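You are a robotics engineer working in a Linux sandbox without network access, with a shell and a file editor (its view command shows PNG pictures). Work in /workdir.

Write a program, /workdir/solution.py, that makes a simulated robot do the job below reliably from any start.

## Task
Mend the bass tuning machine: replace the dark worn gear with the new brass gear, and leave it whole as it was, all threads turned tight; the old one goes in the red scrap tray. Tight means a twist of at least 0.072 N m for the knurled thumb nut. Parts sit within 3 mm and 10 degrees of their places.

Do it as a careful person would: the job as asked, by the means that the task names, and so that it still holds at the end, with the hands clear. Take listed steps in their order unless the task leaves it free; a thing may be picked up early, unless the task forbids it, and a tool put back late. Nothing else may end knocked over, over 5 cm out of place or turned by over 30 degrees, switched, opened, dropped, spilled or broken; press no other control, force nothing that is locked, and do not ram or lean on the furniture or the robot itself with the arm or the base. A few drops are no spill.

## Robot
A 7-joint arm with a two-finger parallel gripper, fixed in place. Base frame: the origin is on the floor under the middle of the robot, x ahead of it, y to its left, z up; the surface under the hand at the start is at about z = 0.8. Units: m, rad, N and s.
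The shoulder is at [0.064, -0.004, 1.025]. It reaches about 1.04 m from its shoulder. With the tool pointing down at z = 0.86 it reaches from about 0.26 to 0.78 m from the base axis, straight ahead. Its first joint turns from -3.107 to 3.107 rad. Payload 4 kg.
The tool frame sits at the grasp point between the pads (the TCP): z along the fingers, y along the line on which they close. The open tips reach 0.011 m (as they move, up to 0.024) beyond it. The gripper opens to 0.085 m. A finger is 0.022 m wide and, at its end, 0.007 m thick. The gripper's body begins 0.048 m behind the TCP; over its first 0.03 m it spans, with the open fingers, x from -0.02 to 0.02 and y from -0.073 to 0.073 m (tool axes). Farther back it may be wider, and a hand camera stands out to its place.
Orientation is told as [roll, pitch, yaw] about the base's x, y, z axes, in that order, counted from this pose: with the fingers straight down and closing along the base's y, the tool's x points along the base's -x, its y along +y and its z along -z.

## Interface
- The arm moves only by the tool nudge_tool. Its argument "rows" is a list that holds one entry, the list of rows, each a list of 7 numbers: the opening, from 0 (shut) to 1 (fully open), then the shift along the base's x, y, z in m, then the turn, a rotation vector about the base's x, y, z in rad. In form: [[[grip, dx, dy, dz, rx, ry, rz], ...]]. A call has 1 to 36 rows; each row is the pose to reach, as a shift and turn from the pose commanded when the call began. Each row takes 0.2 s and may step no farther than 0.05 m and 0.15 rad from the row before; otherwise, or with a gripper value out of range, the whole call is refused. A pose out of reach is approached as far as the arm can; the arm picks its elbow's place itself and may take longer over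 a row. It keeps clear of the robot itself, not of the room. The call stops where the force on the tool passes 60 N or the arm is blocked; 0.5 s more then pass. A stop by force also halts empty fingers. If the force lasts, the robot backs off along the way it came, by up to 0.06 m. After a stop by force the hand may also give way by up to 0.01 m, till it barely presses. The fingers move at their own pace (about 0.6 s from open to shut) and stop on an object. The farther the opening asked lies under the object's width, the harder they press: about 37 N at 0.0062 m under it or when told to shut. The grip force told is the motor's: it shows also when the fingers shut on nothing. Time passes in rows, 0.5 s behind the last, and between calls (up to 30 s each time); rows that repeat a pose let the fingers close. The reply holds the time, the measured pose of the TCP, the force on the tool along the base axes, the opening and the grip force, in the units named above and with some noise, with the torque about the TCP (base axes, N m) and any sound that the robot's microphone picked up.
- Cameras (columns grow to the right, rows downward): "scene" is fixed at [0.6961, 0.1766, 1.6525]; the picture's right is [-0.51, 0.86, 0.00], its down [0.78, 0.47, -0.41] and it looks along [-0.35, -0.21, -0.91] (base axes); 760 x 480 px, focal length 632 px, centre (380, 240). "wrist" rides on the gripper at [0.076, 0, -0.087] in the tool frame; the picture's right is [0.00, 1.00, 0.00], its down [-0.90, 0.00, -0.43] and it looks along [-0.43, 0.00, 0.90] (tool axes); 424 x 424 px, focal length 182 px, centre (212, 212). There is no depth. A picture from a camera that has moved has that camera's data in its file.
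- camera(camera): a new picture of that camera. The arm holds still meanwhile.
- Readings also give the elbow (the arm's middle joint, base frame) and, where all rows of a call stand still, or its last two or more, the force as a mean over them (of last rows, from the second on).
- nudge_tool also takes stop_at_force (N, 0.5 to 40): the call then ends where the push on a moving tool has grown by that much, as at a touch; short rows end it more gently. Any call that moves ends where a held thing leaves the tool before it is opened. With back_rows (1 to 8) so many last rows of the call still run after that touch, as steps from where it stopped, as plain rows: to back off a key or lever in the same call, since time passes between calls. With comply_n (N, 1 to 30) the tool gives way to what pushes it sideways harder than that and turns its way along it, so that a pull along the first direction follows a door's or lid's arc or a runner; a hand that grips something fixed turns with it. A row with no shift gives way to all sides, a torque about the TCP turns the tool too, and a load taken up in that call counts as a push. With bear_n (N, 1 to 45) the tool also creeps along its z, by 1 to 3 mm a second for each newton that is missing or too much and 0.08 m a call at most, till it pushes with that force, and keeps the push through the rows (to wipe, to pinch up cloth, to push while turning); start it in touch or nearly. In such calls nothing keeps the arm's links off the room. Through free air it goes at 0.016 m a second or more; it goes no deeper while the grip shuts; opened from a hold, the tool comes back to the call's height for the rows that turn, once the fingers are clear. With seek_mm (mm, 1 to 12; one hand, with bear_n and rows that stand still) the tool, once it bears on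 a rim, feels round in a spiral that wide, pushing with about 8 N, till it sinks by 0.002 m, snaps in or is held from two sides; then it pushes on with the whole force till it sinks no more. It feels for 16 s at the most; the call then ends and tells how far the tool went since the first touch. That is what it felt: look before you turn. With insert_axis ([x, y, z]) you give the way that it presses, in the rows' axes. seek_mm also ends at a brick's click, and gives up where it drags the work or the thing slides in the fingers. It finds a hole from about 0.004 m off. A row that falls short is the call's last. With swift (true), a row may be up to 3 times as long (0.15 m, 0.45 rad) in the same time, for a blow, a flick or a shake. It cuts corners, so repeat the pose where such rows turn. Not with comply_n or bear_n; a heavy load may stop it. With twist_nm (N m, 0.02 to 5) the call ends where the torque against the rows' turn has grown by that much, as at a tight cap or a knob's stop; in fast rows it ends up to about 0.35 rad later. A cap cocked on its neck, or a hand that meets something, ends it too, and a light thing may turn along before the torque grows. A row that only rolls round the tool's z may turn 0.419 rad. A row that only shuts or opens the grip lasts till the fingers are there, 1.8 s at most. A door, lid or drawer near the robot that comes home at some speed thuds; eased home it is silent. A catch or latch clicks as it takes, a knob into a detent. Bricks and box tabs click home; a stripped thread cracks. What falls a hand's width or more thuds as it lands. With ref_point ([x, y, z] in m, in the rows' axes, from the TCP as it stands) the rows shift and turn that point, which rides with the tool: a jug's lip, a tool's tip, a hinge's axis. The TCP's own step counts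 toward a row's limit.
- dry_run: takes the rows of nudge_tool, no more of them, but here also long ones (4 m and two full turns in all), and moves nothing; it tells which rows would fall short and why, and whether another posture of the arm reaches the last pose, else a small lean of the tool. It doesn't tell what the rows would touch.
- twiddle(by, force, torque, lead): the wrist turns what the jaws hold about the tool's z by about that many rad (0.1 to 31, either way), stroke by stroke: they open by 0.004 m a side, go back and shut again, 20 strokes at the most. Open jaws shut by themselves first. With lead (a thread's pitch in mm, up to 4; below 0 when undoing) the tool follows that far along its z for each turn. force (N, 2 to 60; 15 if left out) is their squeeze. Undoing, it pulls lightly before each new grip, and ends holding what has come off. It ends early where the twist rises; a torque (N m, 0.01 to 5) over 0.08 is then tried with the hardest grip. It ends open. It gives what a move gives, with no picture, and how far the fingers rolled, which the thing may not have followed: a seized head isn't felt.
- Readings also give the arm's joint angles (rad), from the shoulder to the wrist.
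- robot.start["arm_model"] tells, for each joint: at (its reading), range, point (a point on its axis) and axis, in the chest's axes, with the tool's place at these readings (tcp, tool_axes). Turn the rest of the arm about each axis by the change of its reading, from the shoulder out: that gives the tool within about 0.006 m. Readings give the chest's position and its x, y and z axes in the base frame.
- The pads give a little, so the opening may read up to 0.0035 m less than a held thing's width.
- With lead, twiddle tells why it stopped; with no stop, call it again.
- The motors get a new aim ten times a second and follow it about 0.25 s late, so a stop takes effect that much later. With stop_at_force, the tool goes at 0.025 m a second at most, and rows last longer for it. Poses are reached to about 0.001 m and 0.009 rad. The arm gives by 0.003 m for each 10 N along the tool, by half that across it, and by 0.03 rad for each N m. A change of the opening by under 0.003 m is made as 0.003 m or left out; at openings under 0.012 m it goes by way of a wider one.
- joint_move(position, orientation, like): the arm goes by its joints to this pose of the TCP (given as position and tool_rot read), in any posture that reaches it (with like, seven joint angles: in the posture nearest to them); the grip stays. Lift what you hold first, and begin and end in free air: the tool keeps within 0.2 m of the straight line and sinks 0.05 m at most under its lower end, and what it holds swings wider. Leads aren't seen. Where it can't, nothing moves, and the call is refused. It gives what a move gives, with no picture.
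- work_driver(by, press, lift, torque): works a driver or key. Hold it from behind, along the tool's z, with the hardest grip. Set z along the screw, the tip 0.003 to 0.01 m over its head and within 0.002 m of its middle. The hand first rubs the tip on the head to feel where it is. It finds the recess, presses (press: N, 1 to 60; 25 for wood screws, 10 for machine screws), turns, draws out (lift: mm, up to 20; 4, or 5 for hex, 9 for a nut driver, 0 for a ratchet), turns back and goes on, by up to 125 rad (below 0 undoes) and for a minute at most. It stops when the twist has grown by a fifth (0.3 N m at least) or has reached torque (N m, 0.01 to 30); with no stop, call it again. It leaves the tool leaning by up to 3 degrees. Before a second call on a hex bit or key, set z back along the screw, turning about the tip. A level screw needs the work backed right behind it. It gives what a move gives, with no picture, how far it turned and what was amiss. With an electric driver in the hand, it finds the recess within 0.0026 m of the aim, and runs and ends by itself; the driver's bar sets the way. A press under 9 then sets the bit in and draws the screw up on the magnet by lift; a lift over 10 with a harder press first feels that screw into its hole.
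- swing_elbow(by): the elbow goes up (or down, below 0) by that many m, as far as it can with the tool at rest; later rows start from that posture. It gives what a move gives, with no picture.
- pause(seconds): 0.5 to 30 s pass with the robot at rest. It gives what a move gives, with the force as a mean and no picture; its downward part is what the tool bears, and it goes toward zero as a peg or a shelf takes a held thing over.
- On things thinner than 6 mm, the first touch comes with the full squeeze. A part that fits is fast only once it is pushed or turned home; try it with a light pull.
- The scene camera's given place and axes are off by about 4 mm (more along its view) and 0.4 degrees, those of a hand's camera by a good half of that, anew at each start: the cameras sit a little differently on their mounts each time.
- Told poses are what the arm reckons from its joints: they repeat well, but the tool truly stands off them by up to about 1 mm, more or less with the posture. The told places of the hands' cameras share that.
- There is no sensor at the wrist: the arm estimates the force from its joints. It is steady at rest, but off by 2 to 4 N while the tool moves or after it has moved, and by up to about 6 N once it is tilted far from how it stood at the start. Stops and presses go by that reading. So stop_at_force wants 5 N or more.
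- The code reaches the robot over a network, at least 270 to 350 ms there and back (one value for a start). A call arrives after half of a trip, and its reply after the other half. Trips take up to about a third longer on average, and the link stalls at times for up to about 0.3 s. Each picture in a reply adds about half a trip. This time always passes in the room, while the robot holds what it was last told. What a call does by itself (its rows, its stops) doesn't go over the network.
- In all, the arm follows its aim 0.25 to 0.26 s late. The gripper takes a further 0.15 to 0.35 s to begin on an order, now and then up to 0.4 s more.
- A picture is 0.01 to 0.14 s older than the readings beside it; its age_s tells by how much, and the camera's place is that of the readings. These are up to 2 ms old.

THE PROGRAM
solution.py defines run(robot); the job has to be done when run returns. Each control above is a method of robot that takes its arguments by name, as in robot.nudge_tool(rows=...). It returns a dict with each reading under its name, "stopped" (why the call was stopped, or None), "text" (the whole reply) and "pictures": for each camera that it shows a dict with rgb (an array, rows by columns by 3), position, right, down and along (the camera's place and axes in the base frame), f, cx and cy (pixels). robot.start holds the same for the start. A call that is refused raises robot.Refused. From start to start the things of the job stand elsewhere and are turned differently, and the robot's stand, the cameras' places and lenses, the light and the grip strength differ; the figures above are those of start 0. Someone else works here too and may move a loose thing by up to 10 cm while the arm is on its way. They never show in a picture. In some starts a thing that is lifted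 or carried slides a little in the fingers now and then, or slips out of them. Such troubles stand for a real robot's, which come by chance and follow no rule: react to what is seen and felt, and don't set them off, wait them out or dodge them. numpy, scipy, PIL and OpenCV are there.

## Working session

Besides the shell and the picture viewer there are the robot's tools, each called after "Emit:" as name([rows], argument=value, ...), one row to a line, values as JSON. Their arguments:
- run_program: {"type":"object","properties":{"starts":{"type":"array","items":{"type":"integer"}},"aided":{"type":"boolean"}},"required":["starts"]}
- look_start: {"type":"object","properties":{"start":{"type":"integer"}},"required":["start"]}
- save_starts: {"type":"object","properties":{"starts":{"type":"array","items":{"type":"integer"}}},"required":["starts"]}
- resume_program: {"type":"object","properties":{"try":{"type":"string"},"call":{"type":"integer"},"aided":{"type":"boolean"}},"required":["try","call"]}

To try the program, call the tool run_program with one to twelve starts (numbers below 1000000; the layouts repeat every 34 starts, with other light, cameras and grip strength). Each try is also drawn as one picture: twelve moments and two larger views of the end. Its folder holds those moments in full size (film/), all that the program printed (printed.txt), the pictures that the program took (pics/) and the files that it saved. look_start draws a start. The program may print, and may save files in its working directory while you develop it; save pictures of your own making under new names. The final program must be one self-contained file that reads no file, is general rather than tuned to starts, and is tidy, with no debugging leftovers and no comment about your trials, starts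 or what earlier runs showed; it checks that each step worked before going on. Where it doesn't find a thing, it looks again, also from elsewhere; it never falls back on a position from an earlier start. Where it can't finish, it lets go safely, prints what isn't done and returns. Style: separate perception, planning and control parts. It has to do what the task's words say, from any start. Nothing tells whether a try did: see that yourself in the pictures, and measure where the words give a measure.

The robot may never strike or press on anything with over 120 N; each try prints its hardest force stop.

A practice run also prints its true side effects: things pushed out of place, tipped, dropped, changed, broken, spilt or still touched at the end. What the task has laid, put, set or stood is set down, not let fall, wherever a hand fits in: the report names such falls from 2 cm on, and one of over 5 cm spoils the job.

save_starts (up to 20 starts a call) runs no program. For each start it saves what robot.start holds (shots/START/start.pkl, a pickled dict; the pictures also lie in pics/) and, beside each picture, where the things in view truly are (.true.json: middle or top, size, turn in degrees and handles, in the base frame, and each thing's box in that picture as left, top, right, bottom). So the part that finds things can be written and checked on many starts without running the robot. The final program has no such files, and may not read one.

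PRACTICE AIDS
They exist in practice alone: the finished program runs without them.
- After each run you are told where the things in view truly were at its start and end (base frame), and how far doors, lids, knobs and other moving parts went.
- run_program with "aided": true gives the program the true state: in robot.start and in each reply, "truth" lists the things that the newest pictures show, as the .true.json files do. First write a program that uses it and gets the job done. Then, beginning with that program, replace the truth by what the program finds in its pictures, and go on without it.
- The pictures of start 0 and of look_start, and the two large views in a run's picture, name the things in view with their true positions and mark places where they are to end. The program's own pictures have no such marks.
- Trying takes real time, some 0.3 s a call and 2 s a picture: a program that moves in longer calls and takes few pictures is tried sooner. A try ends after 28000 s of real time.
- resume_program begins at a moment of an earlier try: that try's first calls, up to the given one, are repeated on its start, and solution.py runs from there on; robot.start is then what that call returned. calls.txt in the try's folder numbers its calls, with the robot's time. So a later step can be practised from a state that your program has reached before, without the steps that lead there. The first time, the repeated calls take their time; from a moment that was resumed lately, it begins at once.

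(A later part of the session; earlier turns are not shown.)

Emit:
run_program(starts=[228,229,230,231,232,233,234,235,236,237], aided=false)

```text
start 228: the program ran to its end; ended at 790 s after 205 calls; force stops 0; side effects: none; picture: runs/042_start228/film.png
truly, at the start (base frame, m): new brass gear middle [0.466, -0.092, 0.805], turned 56.0 degrees; white thrust washer middle [0.565, -0.08, 0.856], turned -90.0 degrees; knurled thumb nut middle [0.565, -0.08, 0.864], turned -90.0 degrees; dark worn gear middle [0.565, -0.08, 0.848], turned -90.0 degrees; scrap top [0.571, 0.067, 0.804], turned -79.0 degrees; first tuning peg middle [0.648, 0.085, 0.833], turned to -0.0 degrees (shut 0.0, open 360.0); red scrap tray middle [0.571, 0.067, 0.81], turned -79.0 degrees; second tuning peg middle [0.648, 0.051, 0.833], turned to -0.0 degrees (shut 0.0, open 360.0); third tuning peg middle [0.648, 0.017, 0.833], turned to -0.0 degrees (shut 0.0, open 360.0); cork-faced neck rest middle [0.7, 0.2, 0.818], turned -90.0 degrees; fourth tuning peg middle [0.752, 0.085, 0.833], turned to 0.0 degrees (shut 0.0, open 360.0); fifth tuning peg middle [0.752, 0.051, 0.833], turned to 0.0 degrees (shut 0.0, open 360.0); sixth tuning peg middle [0.752, 0.017, 0.833], turned to 0.0 degrees (shut 0.0, open 360.0); steel iron tray middle [0.825, 0.155, 0.806], turned -90.0 degrees; black test probe middle [0.695, -0.12, 0.806], turned -90.0 degrees
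truly, at the end (base frame, m): new brass gear middle [0.565, -0.08, 0.848], turned 86.0 degrees; white thrust washer middle [0.565, -0.08, 0.856], turned -76.0 degrees; knurled thumb nut middle [0.565, -0.08, 0.864], turned -97.0 degrees; dark worn gear middle [0.571, 0.07, 0.808], turned -91.0 degrees; scrap top [0.571, 0.067, 0.804], turned -79.0 degrees; red scrap tray middle [0.571, 0.067, 0.81], turned -79.0 degrees; third tuning peg middle [0.648, 0.017, 0.833], turned to -0.0 degrees (shut 0.0, open 360.0); second tuning peg middle [0.648, 0.051, 0.833], turned to -0.0 degrees (shut 0.0, open 360.0); first tuning peg middle [0.648, 0.085, 0.833], turned to -0.0 degrees (shut 0.0, open 360.0); black test probe middle [0.695, -0.12, 0.806], turned -90.0 degrees; red test probe middle [0.695, -0.2, 0.806], turned -90.0 degrees; nine volt battery middle [0.648, -0.3, 0.808], turned 180.0 degrees; sixth tuning peg middle [0.752, 0.017, 0.833], turned to 0.0 degrees (shut 0.0, open 360.0); fifth tuning peg middle [0.752, 0.051, 0.833], turned to 0.0 degrees (shut 0.0, open 360.0); fourth tuning peg middle [0.752, 0.085, 0.833], turned to 0.0 degrees (shut 0.0, open 360.0); cork-faced neck rest middle [0.7, 0.2, 0.818], turned -90.0 degrees
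truly, parts that move: first tuning peg turns from 0 (shut) to 360 (open) degrees: -0 at the start, -0 to -0 on the way, -0 at the end; second tuning peg turns from 0 (shut) to 360 (open) degrees: -0 at the start, -0 to -0 on the way, -0 at the end; third tuning peg turns from 0 (shut) to 360 (open) degrees: -0 at the start, -0 to -0 on the way, -0 at the end; fourth tuning peg turns from 0 (shut) to 360 (open) degrees: 0 at the start, 0 to 0 on the way, 0 at the end; fifth tuning peg turns from 0 (shut) to 360 (open) degrees: 0 at the start, 0 to 0 on the way, 0 at the end; sixth tuning peg turns from 0 (shut) to 360 (open) degrees: 0 at the start, 0 to 0 on the way, 0 at the end; third string post turns from 0 (shut) to 360 (open) degrees: -0 at the start, -0 to -0 on the way, -0 at the end; sixth string post turns from 0 (shut) to 360 (open) degrees: 0 at the start, 0 to 0 on the way, 0 at the end
The thumb nut got away; finding it again.
Done: the brass gear is in, the nut is tight and the worn gear lies in the tray.

start 229: the program ran to its end; ended at 702 s after 169 calls; force stops 0; side effects: none; picture: runs/042_start229/film.png
truly, at the start (base frame, m): new brass gear middle [0.652, -0.192, 0.805], turned 82.0 degrees; white thrust washer middle [0.615, -0.03, 0.856], turned -90.0 degrees; knurled thumb nut middle [0.615, -0.03, 0.864], turned -90.0 degrees; dark worn gear middle [0.615, -0.03, 0.848], turned -90.0 degrees; scrap top [0.675, 0.104, 0.804], turned -86.0 degrees
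truly, at the end (base frame, m): new brass gear middle [0.615, -0.03, 0.848], turned 90.0 degrees; white thrust washer middle [0.615, -0.03, 0.856], turned -71.0 degrees; knurled thumb nut middle [0.615, -0.03, 0.864], turned 4.0 degrees; dark worn gear middle [0.662, 0.119, 0.808], turned -90.0 degrees; scrap top [0.675, 0.105, 0.804], turned -86.0 degrees; third tuning peg middle [0.698, 0.067, 0.833], turned to -0.0 degrees (shut 0.0, open 360.0); second tuning peg middle [0.698, 0.101, 0.833], turned to -0.0 degrees (shut 0.0, open 360.0); red scrap tray middle [0.675, 0.105, 0.81], turned -86.0 degrees; first tuning peg middle [0.698, 0.135, 0.833], turned to -0.0 degrees (shut 0.0, open 360.0); black test probe middle [0.745, -0.07, 0.806], turned -90.0 degrees; red test probe middle [0.745, -0.15, 0.806], turned -90.0 degrees; nine volt battery middle [0.698, -0.25, 0.808], turned 180.0 degrees; sixth tuning peg middle [0.802, 0.067, 0.833], turned to 0.0 degrees (shut 0.0, open 360.0); fifth tuning peg middle [0.802, 0.101, 0.833], turned to 0.0 degrees (shut 0.0, open 360.0); fourth tuning peg middle [0.802, 0.135, 0.833], turned to 0.0 degrees (shut 0.0, open 360.0)
truly, parts that move: third tuning peg turns from 0 (shut) to 360 (open) degrees: -0 at the start, -0 to -0 on the way, -0 at the end; second tuning peg turns from 0 (shut) to 360 (open) degrees: -0 at the start, -0 to -0 on the way, -0 at the end; first tuning peg turns from 0 (shut) to 360 (open) degrees: -0 at the start, -0 to -0 on the way, -0 at the end; sixth tuning peg turns from 0 (shut) to 360 (open) degrees: 0 at the start, 0 to 0 on the way, 0 at the end; fifth tuning peg turns from 0 (shut) to 360 (open) degrees: 0 at the start, 0 to 0 on the way, 0 at the end; fourth tuning peg turns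 from 0 (shut) to 360 (open) degrees: 0 at the start, 0 to 0 on the way, 0 at the end; third string post turns from 0 (shut) to 360 (open) degrees: -0 at the start, -0 to -0 on the way, -0 at the end; sixth string post turns from 0 (shut) to 360 (open) degrees: 0 at the start, 0 to 0 on the way, 0 at the end
Done: the brass gear is in, the nut is tight and the worn gear lies in the tray.

start 230: the program ran to its end; ended at 700 s after 167 calls; force stops 0; side effects: none; picture: runs/042_start230/film.png
truly, at the start (base frame, m): new brass gear middle [0.357, 0.49, 0.805], turned -131.0 degrees; white thrust washer middle [0.18, 0.565, 0.856], turned 0.0 degrees; knurled thumb nut middle [0.18, 0.565, 0.864], turned 0.0 degrees; dark worn gear middle [0.18, 0.565, 0.848], turned 0.0 degrees; scrap top [0.033, 0.647, 0.804], turned 20.0 degrees; third tuning peg middle [0.083, 0.648, 0.833], turned to -0.0 degrees (shut 0.0, open 360.0); third string post middle [0.083, 0.679, 0.857], turned to -0.0 degrees (shut 0.0, open 360.0); second tuning peg middle [0.049, 0.648, 0.833], turned to -0.0 degrees (shut 0.0, open 360.0); second string post middle [0.049, 0.679, 0.857], turned to -0.0 degrees (shut 0.0, open 360.0); first tuning peg middle [0.015, 0.648, 0.833], turned to -0.0 degrees (shut 0.0, open 360.0); first string post middle [0.015, 0.679, 0.857], turned to -0.0 degrees (shut 0.0, open 360.0); red scrap tray middle [0.033, 0.647, 0.81], turned 20.0 degrees; black test probe middle [0.22, 0.695, 0.806], turned 0.0 degrees; red test probe middle [0.3, 0.695, 0.806], turned 0.0 degrees; nine volt battery middle [0.4, 0.648, 0.808], turned -90.0 degrees; sixth tuning peg middle [0.083, 0.752, 0.833], turned to 0.0 degrees (shut 0.0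, open 360.0)
truly, at the end (base frame, m): new brass gear middle [0.18, 0.565, 0.848], turned -91.0 degrees; white thrust washer middle [0.18, 0.565, 0.856], turned 20.0 degrees; knurled thumb nut middle [0.18, 0.565, 0.864], turned -1.0 degrees; dark worn gear middle [0.011, 0.619, 0.808], turned 1.0 degrees; scrap top [0.033, 0.647, 0.804], turned 20.0 degrees; third tuning peg middle [0.083, 0.648, 0.833], turned to -0.0 degrees (shut 0.0, open 360.0); second tuning peg middle [0.049, 0.648, 0.833], turned to -0.0 degrees (shut 0.0, open 360.0); first tuning peg middle [0.015, 0.648, 0.833], turned to -0.0 degrees (shut 0.0, open 360.0); red scrap tray middle [0.033, 0.647, 0.81], turned 20.0 degrees; black test probe middle [0.22, 0.695, 0.806], turned 0.0 degrees; red test probe middle [0.3, 0.695, 0.806], turned 0.0 degrees; nine volt battery middle [0.4, 0.648, 0.808], turned -90.0 degrees; sixth tuning peg middle [0.083, 0.752, 0.833], turned to 0.0 degrees (shut 0.0, open 360.0); fifth tuning peg middle [0.049, 0.752, 0.833], turned to 0.0 degrees (shut 0.0, open 360.0)
truly, parts that move: third tuning peg turns from 0 (shut) to 360 (open) degrees: -0 at the start, -0 to -0 on the way, -0 at the end; third string post turns from 0 (shut) to 360 (open) degrees: -0 at the start, -0 to -0 on the way, -0 at the end; second tuning peg turns from 0 (shut) to 360 (open) degrees: -0 at the start, -0 to -0 on the way, -0 at the end; second string post turns from 0 (shut) to 360 (open) degrees: -0 at the start, -0 to -0 on the way, -0 at the end; first tuning peg turns from 0 (shut) to 360 (open) degrees: -0 at the start, -0 to -0 on the way, -0 at the end; first string post turns from 0 (shut) to 360 (open) degrees: -0 at the start, -0 to -0 on the way, -0 at the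 end; sixth tuning peg turns from 0 (shut) to 360 (open) degrees: 0 at the start, 0 to 0 on the way, 0 at the end; fifth tuning peg turns from 0 (shut) to 360 (open) degrees: 0 at the start, 0 to 0 on the way, 0 at the end
Done: the brass gear is in, the nut is tight and the worn gear lies in the tray.

start 231: the program ran to its end; ended at 718 s after 168 calls; force stops 0; side effects: none; picture: runs/042_start231/film.png
truly, at the start (base frame, m): new brass gear middle [0.602, -0.083, 0.805], turned -114.0 degrees; knurled thumb nut middle [0.715, -0.08, 0.864], turned -90.0 degrees; dark worn gear middle [0.715, -0.08, 0.848], turned -90.0 degrees; scrap top [0.745, 0.113, 0.804], turned -84.0 degrees
truly, at the end (base frame, m): new brass gear middle [0.715, -0.08, 0.848], turned -92.0 degrees; white thrust washer middle [0.715, -0.08, 0.856], turned -72.0 degrees; knurled thumb nut middle [0.715, -0.08, 0.864], turned -139.0 degrees; dark worn gear middle [0.747, 0.112, 0.808], turned -90.0 degrees; scrap top [0.745, 0.113, 0.804], turned -84.0 degrees; third tuning peg middle [0.798, 0.017, 0.833], turned to -0.0 degrees (shut 0.0, open 360.0); second tuning peg middle [0.798, 0.051, 0.833], turned to -0.0 degrees (shut 0.0, open 360.0); red scrap tray middle [0.745, 0.113, 0.81], turned -84.0 degrees; first tuning peg middle [0.798, 0.085, 0.833], turned to -0.0 degrees (shut 0.0, open 360.0); black test probe middle [0.845, -0.12, 0.806], turned -90.0 degrees; red test probe middle [0.845, -0.2, 0.806], turned -90.0 degrees; nine volt battery middle [0.798, -0.3, 0.808], turned 180.0 degrees; sixth tuning peg middle [0.902, 0.017, 0.833], turned to 0.0 degrees (shut 0.0, open 360.0); fifth tuning peg middle [0.902, 0.051, 0.833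], turned to 0.0 degrees (shut 0.0, open 360.0); fourth tuning peg middle [0.902, 0.085, 0.833], turned to 0.0 degrees (shut 0.0, open 360.0); cork-faced neck rest middle [0.85, 0.2, 0.818], turned -90.0 degrees
truly, parts that move: third tuning peg turns from 0 (shut) to 360 (open) degrees: -0 at the start, -0 to -0 on the way, -0 at the end; second tuning peg turns from 0 (shut) to 360 (open) degrees: -0 at the start, -0 to -0 on the way, -0 at the end; first tuning peg turns from 0 (shut) to 360 (open) degrees: -0 at the start, -0 to -0 on the way, -0 at the end; sixth tuning peg turns from 0 (shut) to 360 (open) degrees: 0 at the start, 0 to 0 on the way, 0 at the end; fifth tuning peg turns from 0 (shut) to 360 (open) degrees: 0 at the start, 0 to 0 on the way, 0 at the end; fourth tuning peg turns from 0 (shut) to 360 (open) degrees: 0 at the start, 0 to 0 on the way, 0 at the end; third string post turns from 0 (shut) to 360 (open) degrees: -0 at the start, -0 to -0 on the way, -0 at the end; sixth string post turns from 0 (shut) to 360 (open) degrees: 0 at the start, 0 to 0 on the way, 0 at the end
Done: the brass gear is in, the nut is tight and the worn gear lies in the tray.

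start 232: the program ran to its end; ended at 731 s after 177 calls; force stops 0; side effects: none; picture: runs/042_start232/film.png
truly, at the start (base frame, m): new brass gear middle [0.614, -0.23, 0.805], turned 179.0 degrees; white thrust washer middle [0.615, -0.08, 0.856], turned -90.0 degrees; knurled thumb nut middle [0.615, -0.08, 0.864], turned -90.0 degrees; dark worn gear middle [0.615, -0.08, 0.848], turned -90.0 degrees; scrap top [0.647, 0.057, 0.804], turned -77.0 degrees; red scrap tray middle [0.647, 0.057, 0.81], turned -77.0 degrees; first tuning peg middle [0.698, 0.085, 0.833], turned to -0.0 degrees (shut 0.0, open 360.0)
truly, at the end (base frame, m): new brass gear middle [0.615, -0.08, 0.848], turned -177.0 degrees; white thrust washer middle [0.615, -0.08, 0.856], turned -108.0 degrees; knurled thumb nut middle [0.615, -0.08, 0.864], turned -93.0 degrees; dark worn gear middle [0.648, 0.054, 0.808], turned -90.0 degrees; scrap top [0.647, 0.057, 0.804], turned -77.0 degrees; red scrap tray middle [0.647, 0.057, 0.81], turned -77.0 degrees; third tuning peg middle [0.698, 0.017, 0.833], turned to -0.0 degrees (shut 0.0, open 360.0); second tuning peg middle [0.698, 0.051, 0.833], turned to -0.0 degrees (shut 0.0, open 360.0); first tuning peg middle [0.698, 0.085, 0.833], turned to -0.0 degrees (shut 0.0, open 360.0); black test probe middle [0.745, -0.12, 0.806], turned -90.0 degrees; red test probe middle [0.745, -0.2, 0.806], turned -90.0 degrees; nine volt battery middle [0.698, -0.3, 0.808], turned 180.0 degrees; sixth tuning peg middle [0.802, 0.017, 0.833], turned to 0.0 degrees (shut 0.0, open 360.0); fifth tuning peg middle [0.802, 0.051, 0.833], turned to 0.0 degrees (shut 0.0, open 360.0); fourth tuning peg middle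 [0.802, 0.085, 0.833], turned to 0.0 degrees (shut 0.0, open 360.0); cork-faced neck rest middle [0.75, 0.2, 0.818], turned -90.0 degrees
truly, parts that move: first tuning peg turns from 0 (shut) to 360 (open) degrees: -0 at the start, -0 to -0 on the way, -0 at the end; third tuning peg turns from 0 (shut) to 360 (open) degrees: -0 at the start, -0 to -0 on the way, -0 at the end; second tuning peg turns from 0 (shut) to 360 (open) degrees: -0 at the start, -0 to -0 on the way, -0 at the end; sixth tuning peg turns from 0 (shut) to 360 (open) degrees: 0 at the start, 0 to 0 on the way, 0 at the end; fifth tuning peg turns from 0 (shut) to 360 (open) degrees: 0 at the start, 0 to 0 on the way, 0 at the end; fourth tuning peg turns from 0 (shut) to 360 (open) degrees: 0 at the start, 0 to 0 on the way, 0 at the end; third string post turns from 0 (shut) to 360 (open) degrees: -0 at the start, -0 to -0 on the way, -0 at the end; first string post turns from 0 (shut) to 360 (open) degrees: -0 at the start, -0 to -0 on the way, -0 at the end
Done: the brass gear is in, the nut is tight and the worn gear lies in the tray.

start 233: the program ran to its end; ended at 698 s after 168 calls; force stops 0; side effects: none; picture: runs/042_start233/film.png
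truly, at the start (base frame, m): new brass gear middle [0.604, -0.204, 0.805], turned -38.0 degrees; knurled thumb nut middle [0.615, -0.03, 0.864], turned -90.0 degrees; dark worn gear middle [0.615, -0.03, 0.848], turned -90.0 degrees; scrap top [0.632, 0.264, 0.804], turned -122.0 degrees
truly, at the end (base frame, m): new brass gear middle [0.615, -0.03, 0.848], turned 0.0 degrees; white thrust washer middle [0.615, -0.03, 0.856], turned -96.0 degrees; knurled thumb nut middle [0.615, -0.03, 0.864], turned -157.0 degrees; dark worn gear middle [0.626, 0.253, 0.808], turned -90.0 degrees; scrap top [0.632, 0.264, 0.804], turned -122.0 degrees; third tuning peg middle [0.698, 0.067, 0.833], turned to -0.0 degrees (shut 0.0, open 360.0); second tuning peg middle [0.698, 0.101, 0.833], turned to -0.0 degrees (shut 0.0, open 360.0); first tuning peg middle [0.698, 0.135, 0.833], turned to -0.0 degrees (shut 0.0, open 360.0); black test probe middle [0.745, -0.07, 0.806], turned -90.0 degrees; red test probe middle [0.745, -0.15, 0.806], turned -90.0 degrees; nine volt battery middle [0.698, -0.25, 0.808], turned 180.0 degrees; sixth tuning peg middle [0.802, 0.067, 0.833], turned to 0.0 degrees (shut 0.0, open 360.0); red scrap tray middle [0.632, 0.264, 0.81], turned -122.0 degrees; fifth tuning peg middle [0.802, 0.101, 0.833], turned to 0.0 degrees (shut 0.0, open 360.0); fourth tuning peg middle [0.802, 0.135, 0.833], turned to 0.0 degrees (shut 0.0, open 360.0); cork-faced neck rest middle [0.75, 0.25, 0.818], turned -90.0 degrees
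truly, parts that move: third tuning peg turns from 0 (shut) to 360 (open) degrees: -0 at the start, -0 to -0 on the way, -0 at the end; second tuning peg turns from 0 (shut) to 360 (open) degrees: -0 at the start, -0 to -0 on the way, -0 at the end; first tuning peg turns from 0 (shut) to 360 (open) degrees: -0 at the start, -0 to -0 on the way, -0 at the end; sixth tuning peg turns from 0 (shut) to 360 (open) degrees: 0 at the start, 0 to 0 on the way, 0 at the end; fifth tuning peg turns from 0 (shut) to 360 (open) degrees: 0 at the start, 0 to 0 on the way, 0 at the end; fourth tuning peg turns from 0 (shut) to 360 (open) degrees: 0 at the start, 0 to 0 on the way, 0 at the end; third string post turns from 0 (shut) to 360 (open) degrees: -0 at the start, -0 to -0 on the way, -0 at the end; sixth string post turns from 0 (shut) to 360 (open) degrees: 0 at the start, 0 to 0 on the way, 0 at the end
Done: the brass gear is in, the nut is tight and the worn gear lies in the tray.

start 234: the program ran to its end; ended at 719 s after 168 calls; force stops 0; side effects: none; picture: runs/042_start234/film.png
truly, at the start (base frame, m): new brass gear middle [0.642, -0.36, 0.805], turned 156.0 degrees; white thrust washer middle [0.665, -0.13, 0.856], turned -90.0 degrees; knurled thumb nut middle [0.665, -0.13, 0.864], turned -90.0 degrees; dark worn gear middle [0.665, -0.13, 0.848], turned -90.0 degrees; scrap top [0.532, -0.098, 0.804], turned 59.0 degrees; red scrap tray middle [0.532, -0.098, 0.81], turned 59.0 degrees; first tuning peg middle [0.748, 0.035, 0.833], turned to -0.0 degrees (shut 0.0, open 360.0)
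truly, at the end (base frame, m): new brass gear middle [0.665, -0.13, 0.848], turned 177.0 degrees; white thrust washer middle [0.665, -0.13, 0.856], turned -94.0 degrees; knurled thumb nut middle [0.665, -0.13, 0.864], turned -81.0 degrees; dark worn gear middle [0.534, -0.097, 0.808], turned -90.0 degrees; scrap top [0.532, -0.098, 0.804], turned 59.0 degrees; red scrap tray middle [0.532, -0.098, 0.81], turned 59.0 degrees; third tuning peg middle [0.748, -0.033, 0.833], turned to -0.0 degrees (shut 0.0, open 360.0); second tuning peg middle [0.748, 0.001, 0.833], turned to -0.0 degrees (shut 0.0, open 360.0); first tuning peg middle [0.748, 0.035, 0.833], turned to -0.0 degrees (shut 0.0, open 360.0); black test probe middle [0.795, -0.17, 0.806], turned -90.0 degrees; red test probe middle [0.795, -0.25, 0.806], turned -90.0 degrees; nine volt battery middle [0.748, -0.35, 0.808], turned 180.0 degrees; sixth tuning peg middle [0.852, -0.033, 0.833], turned to 0.0 degrees (shut 0.0, open 360.0); fifth tuning peg middle [0.852, 0.001, 0.833], turned to 0.0 degrees (shut 0.0, open 360.0); fourth tuning peg middle [0.852, 0.035, 0.833], turned to 0.0 degrees (shut 0.0, open 360.0); cork-faced neck rest middle [0.8, 0.15, 0.818], turned -90.0 degrees
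truly, parts that move: first tuning peg turns from 0 (shut) to 360 (open) degrees: -0 at the start, -0 to -0 on the way, -0 at the end; third tuning peg turns from 0 (shut) to 360 (open) degrees: -0 at the start, -0 to -0 on the way, -0 at the end; second tuning peg turns from 0 (shut) to 360 (open) degrees: -0 at the start, -0 to -0 on the way, -0 at the end; sixth tuning peg turns from 0 (shut) to 360 (open) degrees: 0 at the start, 0 to 0 on the way, 0 at the end; fifth tuning peg turns from 0 (shut) to 360 (open) degrees: 0 at the start, 0 to 0 on the way, 0 at the end; fourth tuning peg turns from 0 (shut) to 360 (open) degrees: 0 at the start, 0 to 0 on the way, 0 at the end; first string post turns from 0 (shut) to 360 (open) degrees: -0 at the start, -0 to -0 on the way, -0 at the end; sixth string post turns from 0 (shut) to 360 (open) degrees: 0 at the start, 0 to 0 on the way, 0 at the end
Done: the brass gear is in, the nut is tight and the worn gear lies in the tray.

start 235: the program ran to its end; ended at 760 s after 192 calls; force stops 0; side effects: none; picture: runs/042_start235/film.png
truly, at the start (base frame, m): new brass gear middle [0.469, -0.403, 0.805], turned -171.0 degrees; knurled thumb nut middle [0.615, -0.18, 0.864], turned -90.0 degrees; dark worn gear middle [0.615, -0.18, 0.848], turned -90.0 degrees; scrap top [0.685, -0.025, 0.804], turned -57.0 degrees; third tuning peg middle [0.698, -0.083, 0.833], turned to -0.0 degrees (shut 0.0, open 360.0); second tuning peg middle [0.698, -0.049, 0.833], turned to -0.0 degrees (shut 0.0, open 360.0); first tuning peg middle [0.698, -0.015, 0.833], turned to -0.0 degrees (shut 0.0, open 360.0); red scrap tray middle [0.685, -0.025, 0.81], turned -57.0 degrees; black test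 probe middle [0.745, -0.22, 0.806], turned -90.0 degrees
truly, at the end (base frame, m): new brass gear middle [0.615, -0.18, 0.848], turned -94.0 degrees; white thrust washer middle [0.615, -0.18, 0.856], turned -73.0 degrees; knurled thumb nut middle [0.615, -0.18, 0.864], turned -92.0 degrees; dark worn gear middle [0.662, -0.013, 0.808], turned -89.0 degrees; scrap top [0.685, -0.025, 0.804], turned -57.0 degrees; third tuning peg middle [0.698, -0.083, 0.833], turned to -0.0 degrees (shut 0.0, open 360.0); second tuning peg middle [0.698, -0.049, 0.833], turned to -0.0 degrees (shut 0.0, open 360.0); first tuning peg middle [0.698, -0.015, 0.833], turned to -0.0 degrees (shut 0.0, open 360.0); red scrap tray middle [0.685, -0.025, 0.81], turned -57.0 degrees; black test probe middle [0.745, -0.22, 0.806], turned -90.0 degrees; red test probe middle [0.745, -0.3, 0.806], turned -90.0 degrees; nine volt battery middle [0.698, -0.4, 0.808], turned -180.0 degrees; sixth tuning peg middle [0.802, -0.083, 0.833], turned to 0.0 degrees (shut 0.0, open 360.0); cork-faced neck rest middle [0.75, 0.1, 0.818], turned -90.0 degrees
truly, parts that move: third tuning peg turns from 0 (shut) to 360 (open) degrees: -0 at the start, -0 to -0 on the way, -0 at the end; second tuning peg turns from 0 (shut) to 360 (open) degrees: -0 at the start, -0 to -0 on the way, -0 at the end; first tuning peg turns from 0 (shut) to 360 (open) degrees: -0 at the start, -0 to -0 on the way, -0 at the end; sixth tuning peg turns from 0 (shut) to 360 (open) degrees: 0 at the start, 0 to 0 on the way, 0 at the end; second string post turns from 0 (shut) to 360 (open) degrees: -0 at the start, -0 to -0 on the way, -0 at the end; first string post turns from 0 (shut) to 360 (open) degrees: -0 at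 the start, -0 to -0 on the way, -0 at the end; sixth string post turns from 0 (shut) to 360 (open) degrees: 0 at the start, 0 to 0 on the way, 0 at the end; third string post turns from 0 (shut) to 360 (open) degrees: -0 at the start, -0 to -0 on the way, -0 at the end
Done: the brass gear is in, the nut is tight and the worn gear lies in the tray.

start 236: the program ran to its end; ended at 715 s after 168 calls; force stops 0; side effects: none; picture: runs/042_start236/film.png
truly, at the start (base frame, m): new brass gear middle [0.659, -0.237, 0.805], turned 175.0 degrees; white thrust washer middle [0.665, -0.13, 0.856], turned -90.0 degrees; knurled thumb nut middle [0.665, -0.13, 0.864], turned -90.0 degrees; dark worn gear middle [0.665, -0.13, 0.848], turned -90.0 degrees; scrap top [0.701, 0.018, 0.804], turned -93.0 degrees
truly, at the end (base frame, m): new brass gear middle [0.665, -0.13, 0.848], turned -93.0 degrees; white thrust washer middle [0.665, -0.131, 0.856], turned -86.0 degrees; knurled thumb nut middle [0.665, -0.13, 0.864], turned -79.0 degrees; dark worn gear middle [0.702, 0.019, 0.808], turned -90.0 degrees; scrap top [0.701, 0.018, 0.804], turned -93.0 degrees; third tuning peg middle [0.748, -0.033, 0.833], turned to -0.0 degrees (shut 0.0, open 360.0); red scrap tray middle [0.701, 0.018, 0.81], turned -93.0 degrees; third string post middle [0.779, -0.033, 0.857], turned to -0.0 degrees (shut 0.0, open 360.0); second tuning peg middle [0.748, 0.001, 0.833], turned to -0.0 degrees (shut 0.0, open 360.0); first tuning peg middle [0.748, 0.035, 0.833], turned to -0.0 degrees (shut 0.0, open 360.0); first string post middle [0.779, 0.035, 0.857], turned to -0.0 degrees (shut 0.0, open 360.0); black test probe middle [0.795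, -0.17, 0.806], turned -90.0 degrees; sixth string post middle [0.821, -0.033, 0.857], turned to 0.0 degrees (shut 0.0, open 360.0); fifth string post middle [0.821, 0.001, 0.857], turned to 0.0 degrees (shut 0.0, open 360.0); red test probe middle [0.795, -0.25, 0.806], turned -90.0 degrees; fourth string post middle [0.821, 0.035, 0.857], turned to 0.0 degrees (shut 0.0, open 360.0)
truly, parts that move: third string post turns from 0 (shut) to 360 (open) degrees: -0 at the start, -0 to -0 on the way, -0 at the end; third tuning peg turns from 0 (shut) to 360 (open) degrees: -0 at the start, -0 to -0 on the way, -0 at the end; sixth string post turns from 0 (shut) to 360 (open) degrees: 0 at the start, 0 to 0 on the way, 0 at the end; second tuning peg turns from 0 (shut) to 360 (open) degrees: -0 at the start, -0 to -0 on the way, -0 at the end; fifth string post turns from 0 (shut) to 360 (open) degrees: 0 at the start, 0 to 0 on the way, 0 at the end; first string post turns from 0 (shut) to 360 (open) degrees: -0 at the start, -0 to -0 on the way, -0 at the end; first tuning peg turns from 0 (shut) to 360 (open) degrees: -0 at the start, -0 to -0 on the way, -0 at the end; fourth string post turns from 0 (shut) to 360 (open) degrees: 0 at the start, 0 to 0 on the way, 0 at the end
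Done: the brass gear is in, the nut is tight and the worn gear lies in the tray.

start 237: the program ran to its end; ended at 725 s after 167 calls; force stops 0; side effects: none; picture: runs/042_start237/film.png
truly, at the start (base frame, m): new brass gear middle [0.498, -0.288, 0.805], turned 149.0 degrees; white thrust washer middle [0.665, -0.13, 0.856], turned -90.0 degrees; knurled thumb nut middle [0.665, -0.13, 0.864], turned -90.0 degrees; dark worn gear middle [0.665, -0.13, 0.848], turned -90.0 degrees; scrap top [0.67, 0.156, 0.804], turned -56.0 degrees
truly, at the end (base frame, m): new brass gear middle [0.665, -0.131, 0.848], turned 178.0 degrees; white thrust washer middle [0.665, -0.131, 0.856], turned -83.0 degrees; knurled thumb nut middle [0.665, -0.13, 0.864], turned -78.0 degrees; dark worn gear middle [0.674, 0.153, 0.808], turned -89.0 degrees; scrap top [0.67, 0.156, 0.804], turned -56.0 degrees; third tuning peg middle [0.748, -0.033, 0.833], turned to -0.0 degrees (shut 0.0, open 360.0); second tuning peg middle [0.748, 0.001, 0.833], turned to -0.0 degrees (shut 0.0, open 360.0); first tuning peg middle [0.748, 0.035, 0.833], turned to -0.0 degrees (shut 0.0, open 360.0); black test probe middle [0.795, -0.17, 0.806], turned -90.0 degrees; red test probe middle [0.795, -0.25, 0.806], turned -90.0 degrees; red scrap tray middle [0.67, 0.156, 0.81], turned -56.0 degrees; sixth tuning peg middle [0.852, -0.033, 0.833], turned to 0.0 degrees (shut 0.0, open 360.0); fifth tuning peg middle [0.852, 0.001, 0.833], turned to 0.0 degrees (shut 0.0, open 360.0); fourth tuning peg middle [0.852, 0.035, 0.833], turned to 0.0 degrees (shut 0.0, open 360.0); cork-faced neck rest middle [0.8, 0.15, 0.818], turned -90.0 degrees
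truly, parts that move: third tuning peg turns from 0 (shut) to 360 (open) degrees: -0 at the start, -0 to -0 on the way, -0 at the end; second tuning peg turns from 0 (shut) to 360 (open) degrees: -0 at the start, -0 to -0 on the way, -0 at the end; first tuning peg turns from 0 (shut) to 360 (open) degrees: -0 at the start, -0 to -0 on the way, -0 at the end; sixth tuning peg turns from 0 (shut) to 360 (open) degrees: 0 at the start, 0 to 0 on the way, 0 at the end; fifth tuning peg turns from 0 (shut) to 360 (open) degrees: 0 at the start, 0 to 0 on the way, 0 at the end; fourth tuning peg turns from 0 (shut) to 360 (open) degrees: 0 at the start, 0 to 0 on the way, 0 at the end; first string post turns from 0 (shut) to 360 (open) degrees: -0 at the start, -0 to -0 on the way, -0 at the end; sixth string post turns from 0 (shut) to 360 (open) degrees: 0 at the start, 0 to 0 on the way, 0 at the end
Done: the brass gear is in, the nut is tight and the worn gear lies in the tray.
```

View /workdir/runs/042_start228/film.png

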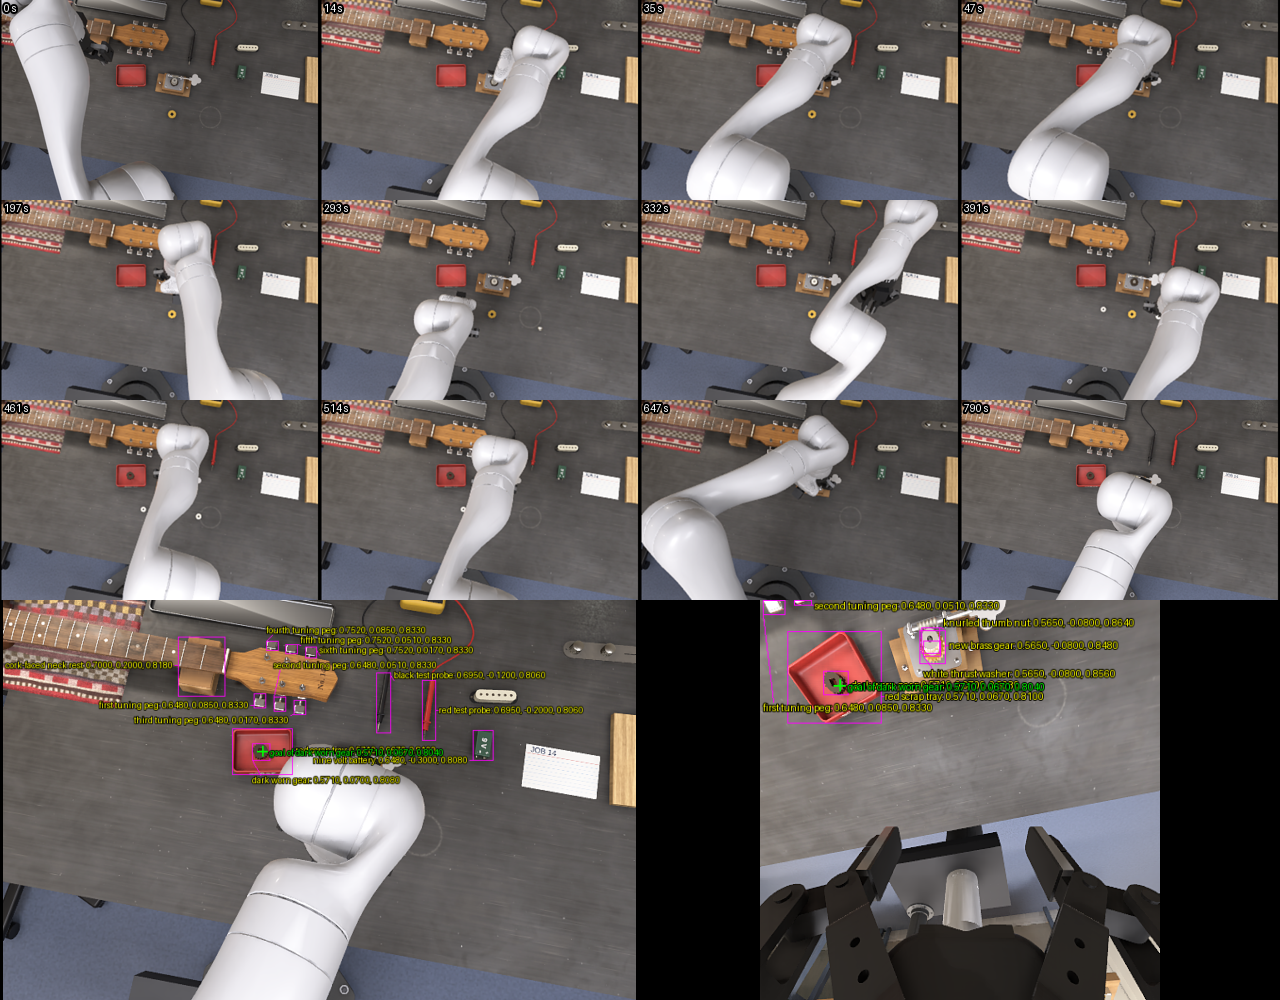

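```bash
cd /workdir && cmp solution.py runs/042_start237/solution.py && cmp solution.py runs/040_start204/solution.py && echo same; for d in runs/04[012]_start*; do n=$(grep -c "got away" $d/printed.txt); [ $n -gt 0 ] && echo "$d $n"; done; cat runs/04[012]_start*/printed.txt | sort | uniq -c; grep -nE "^\s*(import|from) " solution.py; grep -nE "print\(|open\(|\.save|imwrite|truth" solution.py; grep -nE "#" solution.py | cut -c1-150
```

```text
same
runs/040_start204 1
runs/040_start206 2
runs/040_start209 2
runs/040_start211 3
runs/041_start220 1
runs/041_start224 1
runs/041_start227 1
runs/042_start228 1
     34 Done: the brass gear is in, the nut is tight and the worn gear lies in the tray.
      4 The brass gear got away; finding it again.
      6 The thumb nut got away; finding it again.
      1 The washer got away; finding it again.
      1 The worn gear got away; finding it again.
10:from collections import namedtuple
11:from dataclasses import dataclass, replace
12:from enum import Enum
13:from itertools import chain, product
15:import cv2
16:import numpy as np
17:from scipy.ndimage import gaussian_filter1d, map_coordinates, maximum_filter
18:from scipy.optimize import least_squares
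19:from scipy.spatial import cKDTree
20:from scipy.spatial.transform import Rotation
1241:        print(f'The {part.name} got away; finding it again.')
1431:        print(f'Stopped: {trouble}.')
1438:        print('Not done: ' + '; '.join(job.not_done) + '.')
1440:        print('Done: the brass gear is in, the nut is tight and the worn gear lies in the tray.')
23:# ======================================================================================
24:# Shapes of the things and of the robot
25:# ======================================================================================
31:    radius: float       # half-way up the teeth or the knurl
32:    bore: float         # half the width of the hole
34:    seat: float         # height of its underside over the bench when it is fitted
35:    width: float        # what the jaws read when they hold it
50:BASE = (0.0324, 0.0586, 0.006)      # the machine's wooden foot: half u, half v, height
51:BLOCK = (0.0277, 0.035, 0.040)      # the wooden block on it
52:PLATE = (0.023, 0.030, 0.043)       # the steel plate on the block
53:KEY = (0.0195, -0.068, 0.050)       # middle of the clover key: u, v, height
56:Box = namedtuple('Box', 'u v z')    # each a pair: from, to
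60:    Box((0.013, 0.026), (-0.055, 0.026), (0.0, 0.054)),             # the worm
61:    Box((0.0, 0.039), (-0.074, -0.054), (0.038, KEY[2])),           # the key's side leaves
62:    Box((0.0105, 0.0285), (-0.086, -0.068), (0.038, KEY[2])),       # the key's end leaf
63:    Box((-0.010, 0.010), (-0.010, 0.010), (0.0, NUT.top))]          # the post with its stack
66:WRIST_REACH = 0.722                 # from the shoulder
67:HAND_LENGTH = 0.31                  # from the wrist to the TCP
69:TIP_REACH = 0.0237                  # how far the nearly shut finger tips reach past the TCP
113:# ======================================================================================
114:# Perception
115:# ======================================================================================
229:# ---- The machine ----
323:# ---- The loose parts ----
332:    support: float          # the height of what it rests on
334:    turn: float = 0.0       # of a square bore; on its rim, the way that its underside faces
434:# ---- The tray and whatever else stands about ----
511:# ======================================================================================
512:# Planning
513:# ======================================================================================
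515:TIP_GAP = 0.0015                    # finger tips end this far over a held part's underside
516:GRIP_HEIGHT = TIP_REACH + TIP_GAP   # so the TCP stands this far over that underside
517:ELBOW_ROOM = 0.011                  # how much wider than a part the jaws open to take it
518:TRAVEL = 0.105                      # TCP height over the bench at which a held part clears all
615:    end_tilt: float         # the tilt at which to set the part down again
616:    true_to_post: bool      # the part can go from this grip straight onto the post
721:# ======================================================================================
722:# Control
723:# ======================================================================================
726:THREAD_LEAD = THREAD_PITCH_MM / 1000 / (2 * np.pi)      # per rad
727:THREAD_TURN = 40.0      # from the thread's start to the seat
728:START_TURN = 2.4        # how far the nut is turned on before the fingers first let go
729:TIGHT_NM = 0.17         # well over the 0.072 N m asked for, well under what harms the thread
795:            # Rows count from the commanded pose, which isn't told: track it through the readings.
886:        self.overview = None            # the picture in which the machine was first spotted
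887:        self.tray = None                # where the tray was last seen
888:        self.last_seen = {}             # part -> where it last lay off the post
890:        self.upset = set()              # parts that fell or went missing: they may be on their rims
891:        self.overturned = set()         # parts that were felt to be upside down
904:    # ---- Getting about and looking ----
952:    # ---- Finding things ----
1103:    # ---- Taking and putting down ----
1282:                return      # it fell into a corner of the tray where no hand fits
1285:    # ---- Putting the machine together ----
1325:                    if unseen_before:       # so it is hard to see, rather than shifted
1374:        if self.arm.z < home + 0.0005:        # upside down, it slides past the thread
1401:    # ---- Ending ----
```

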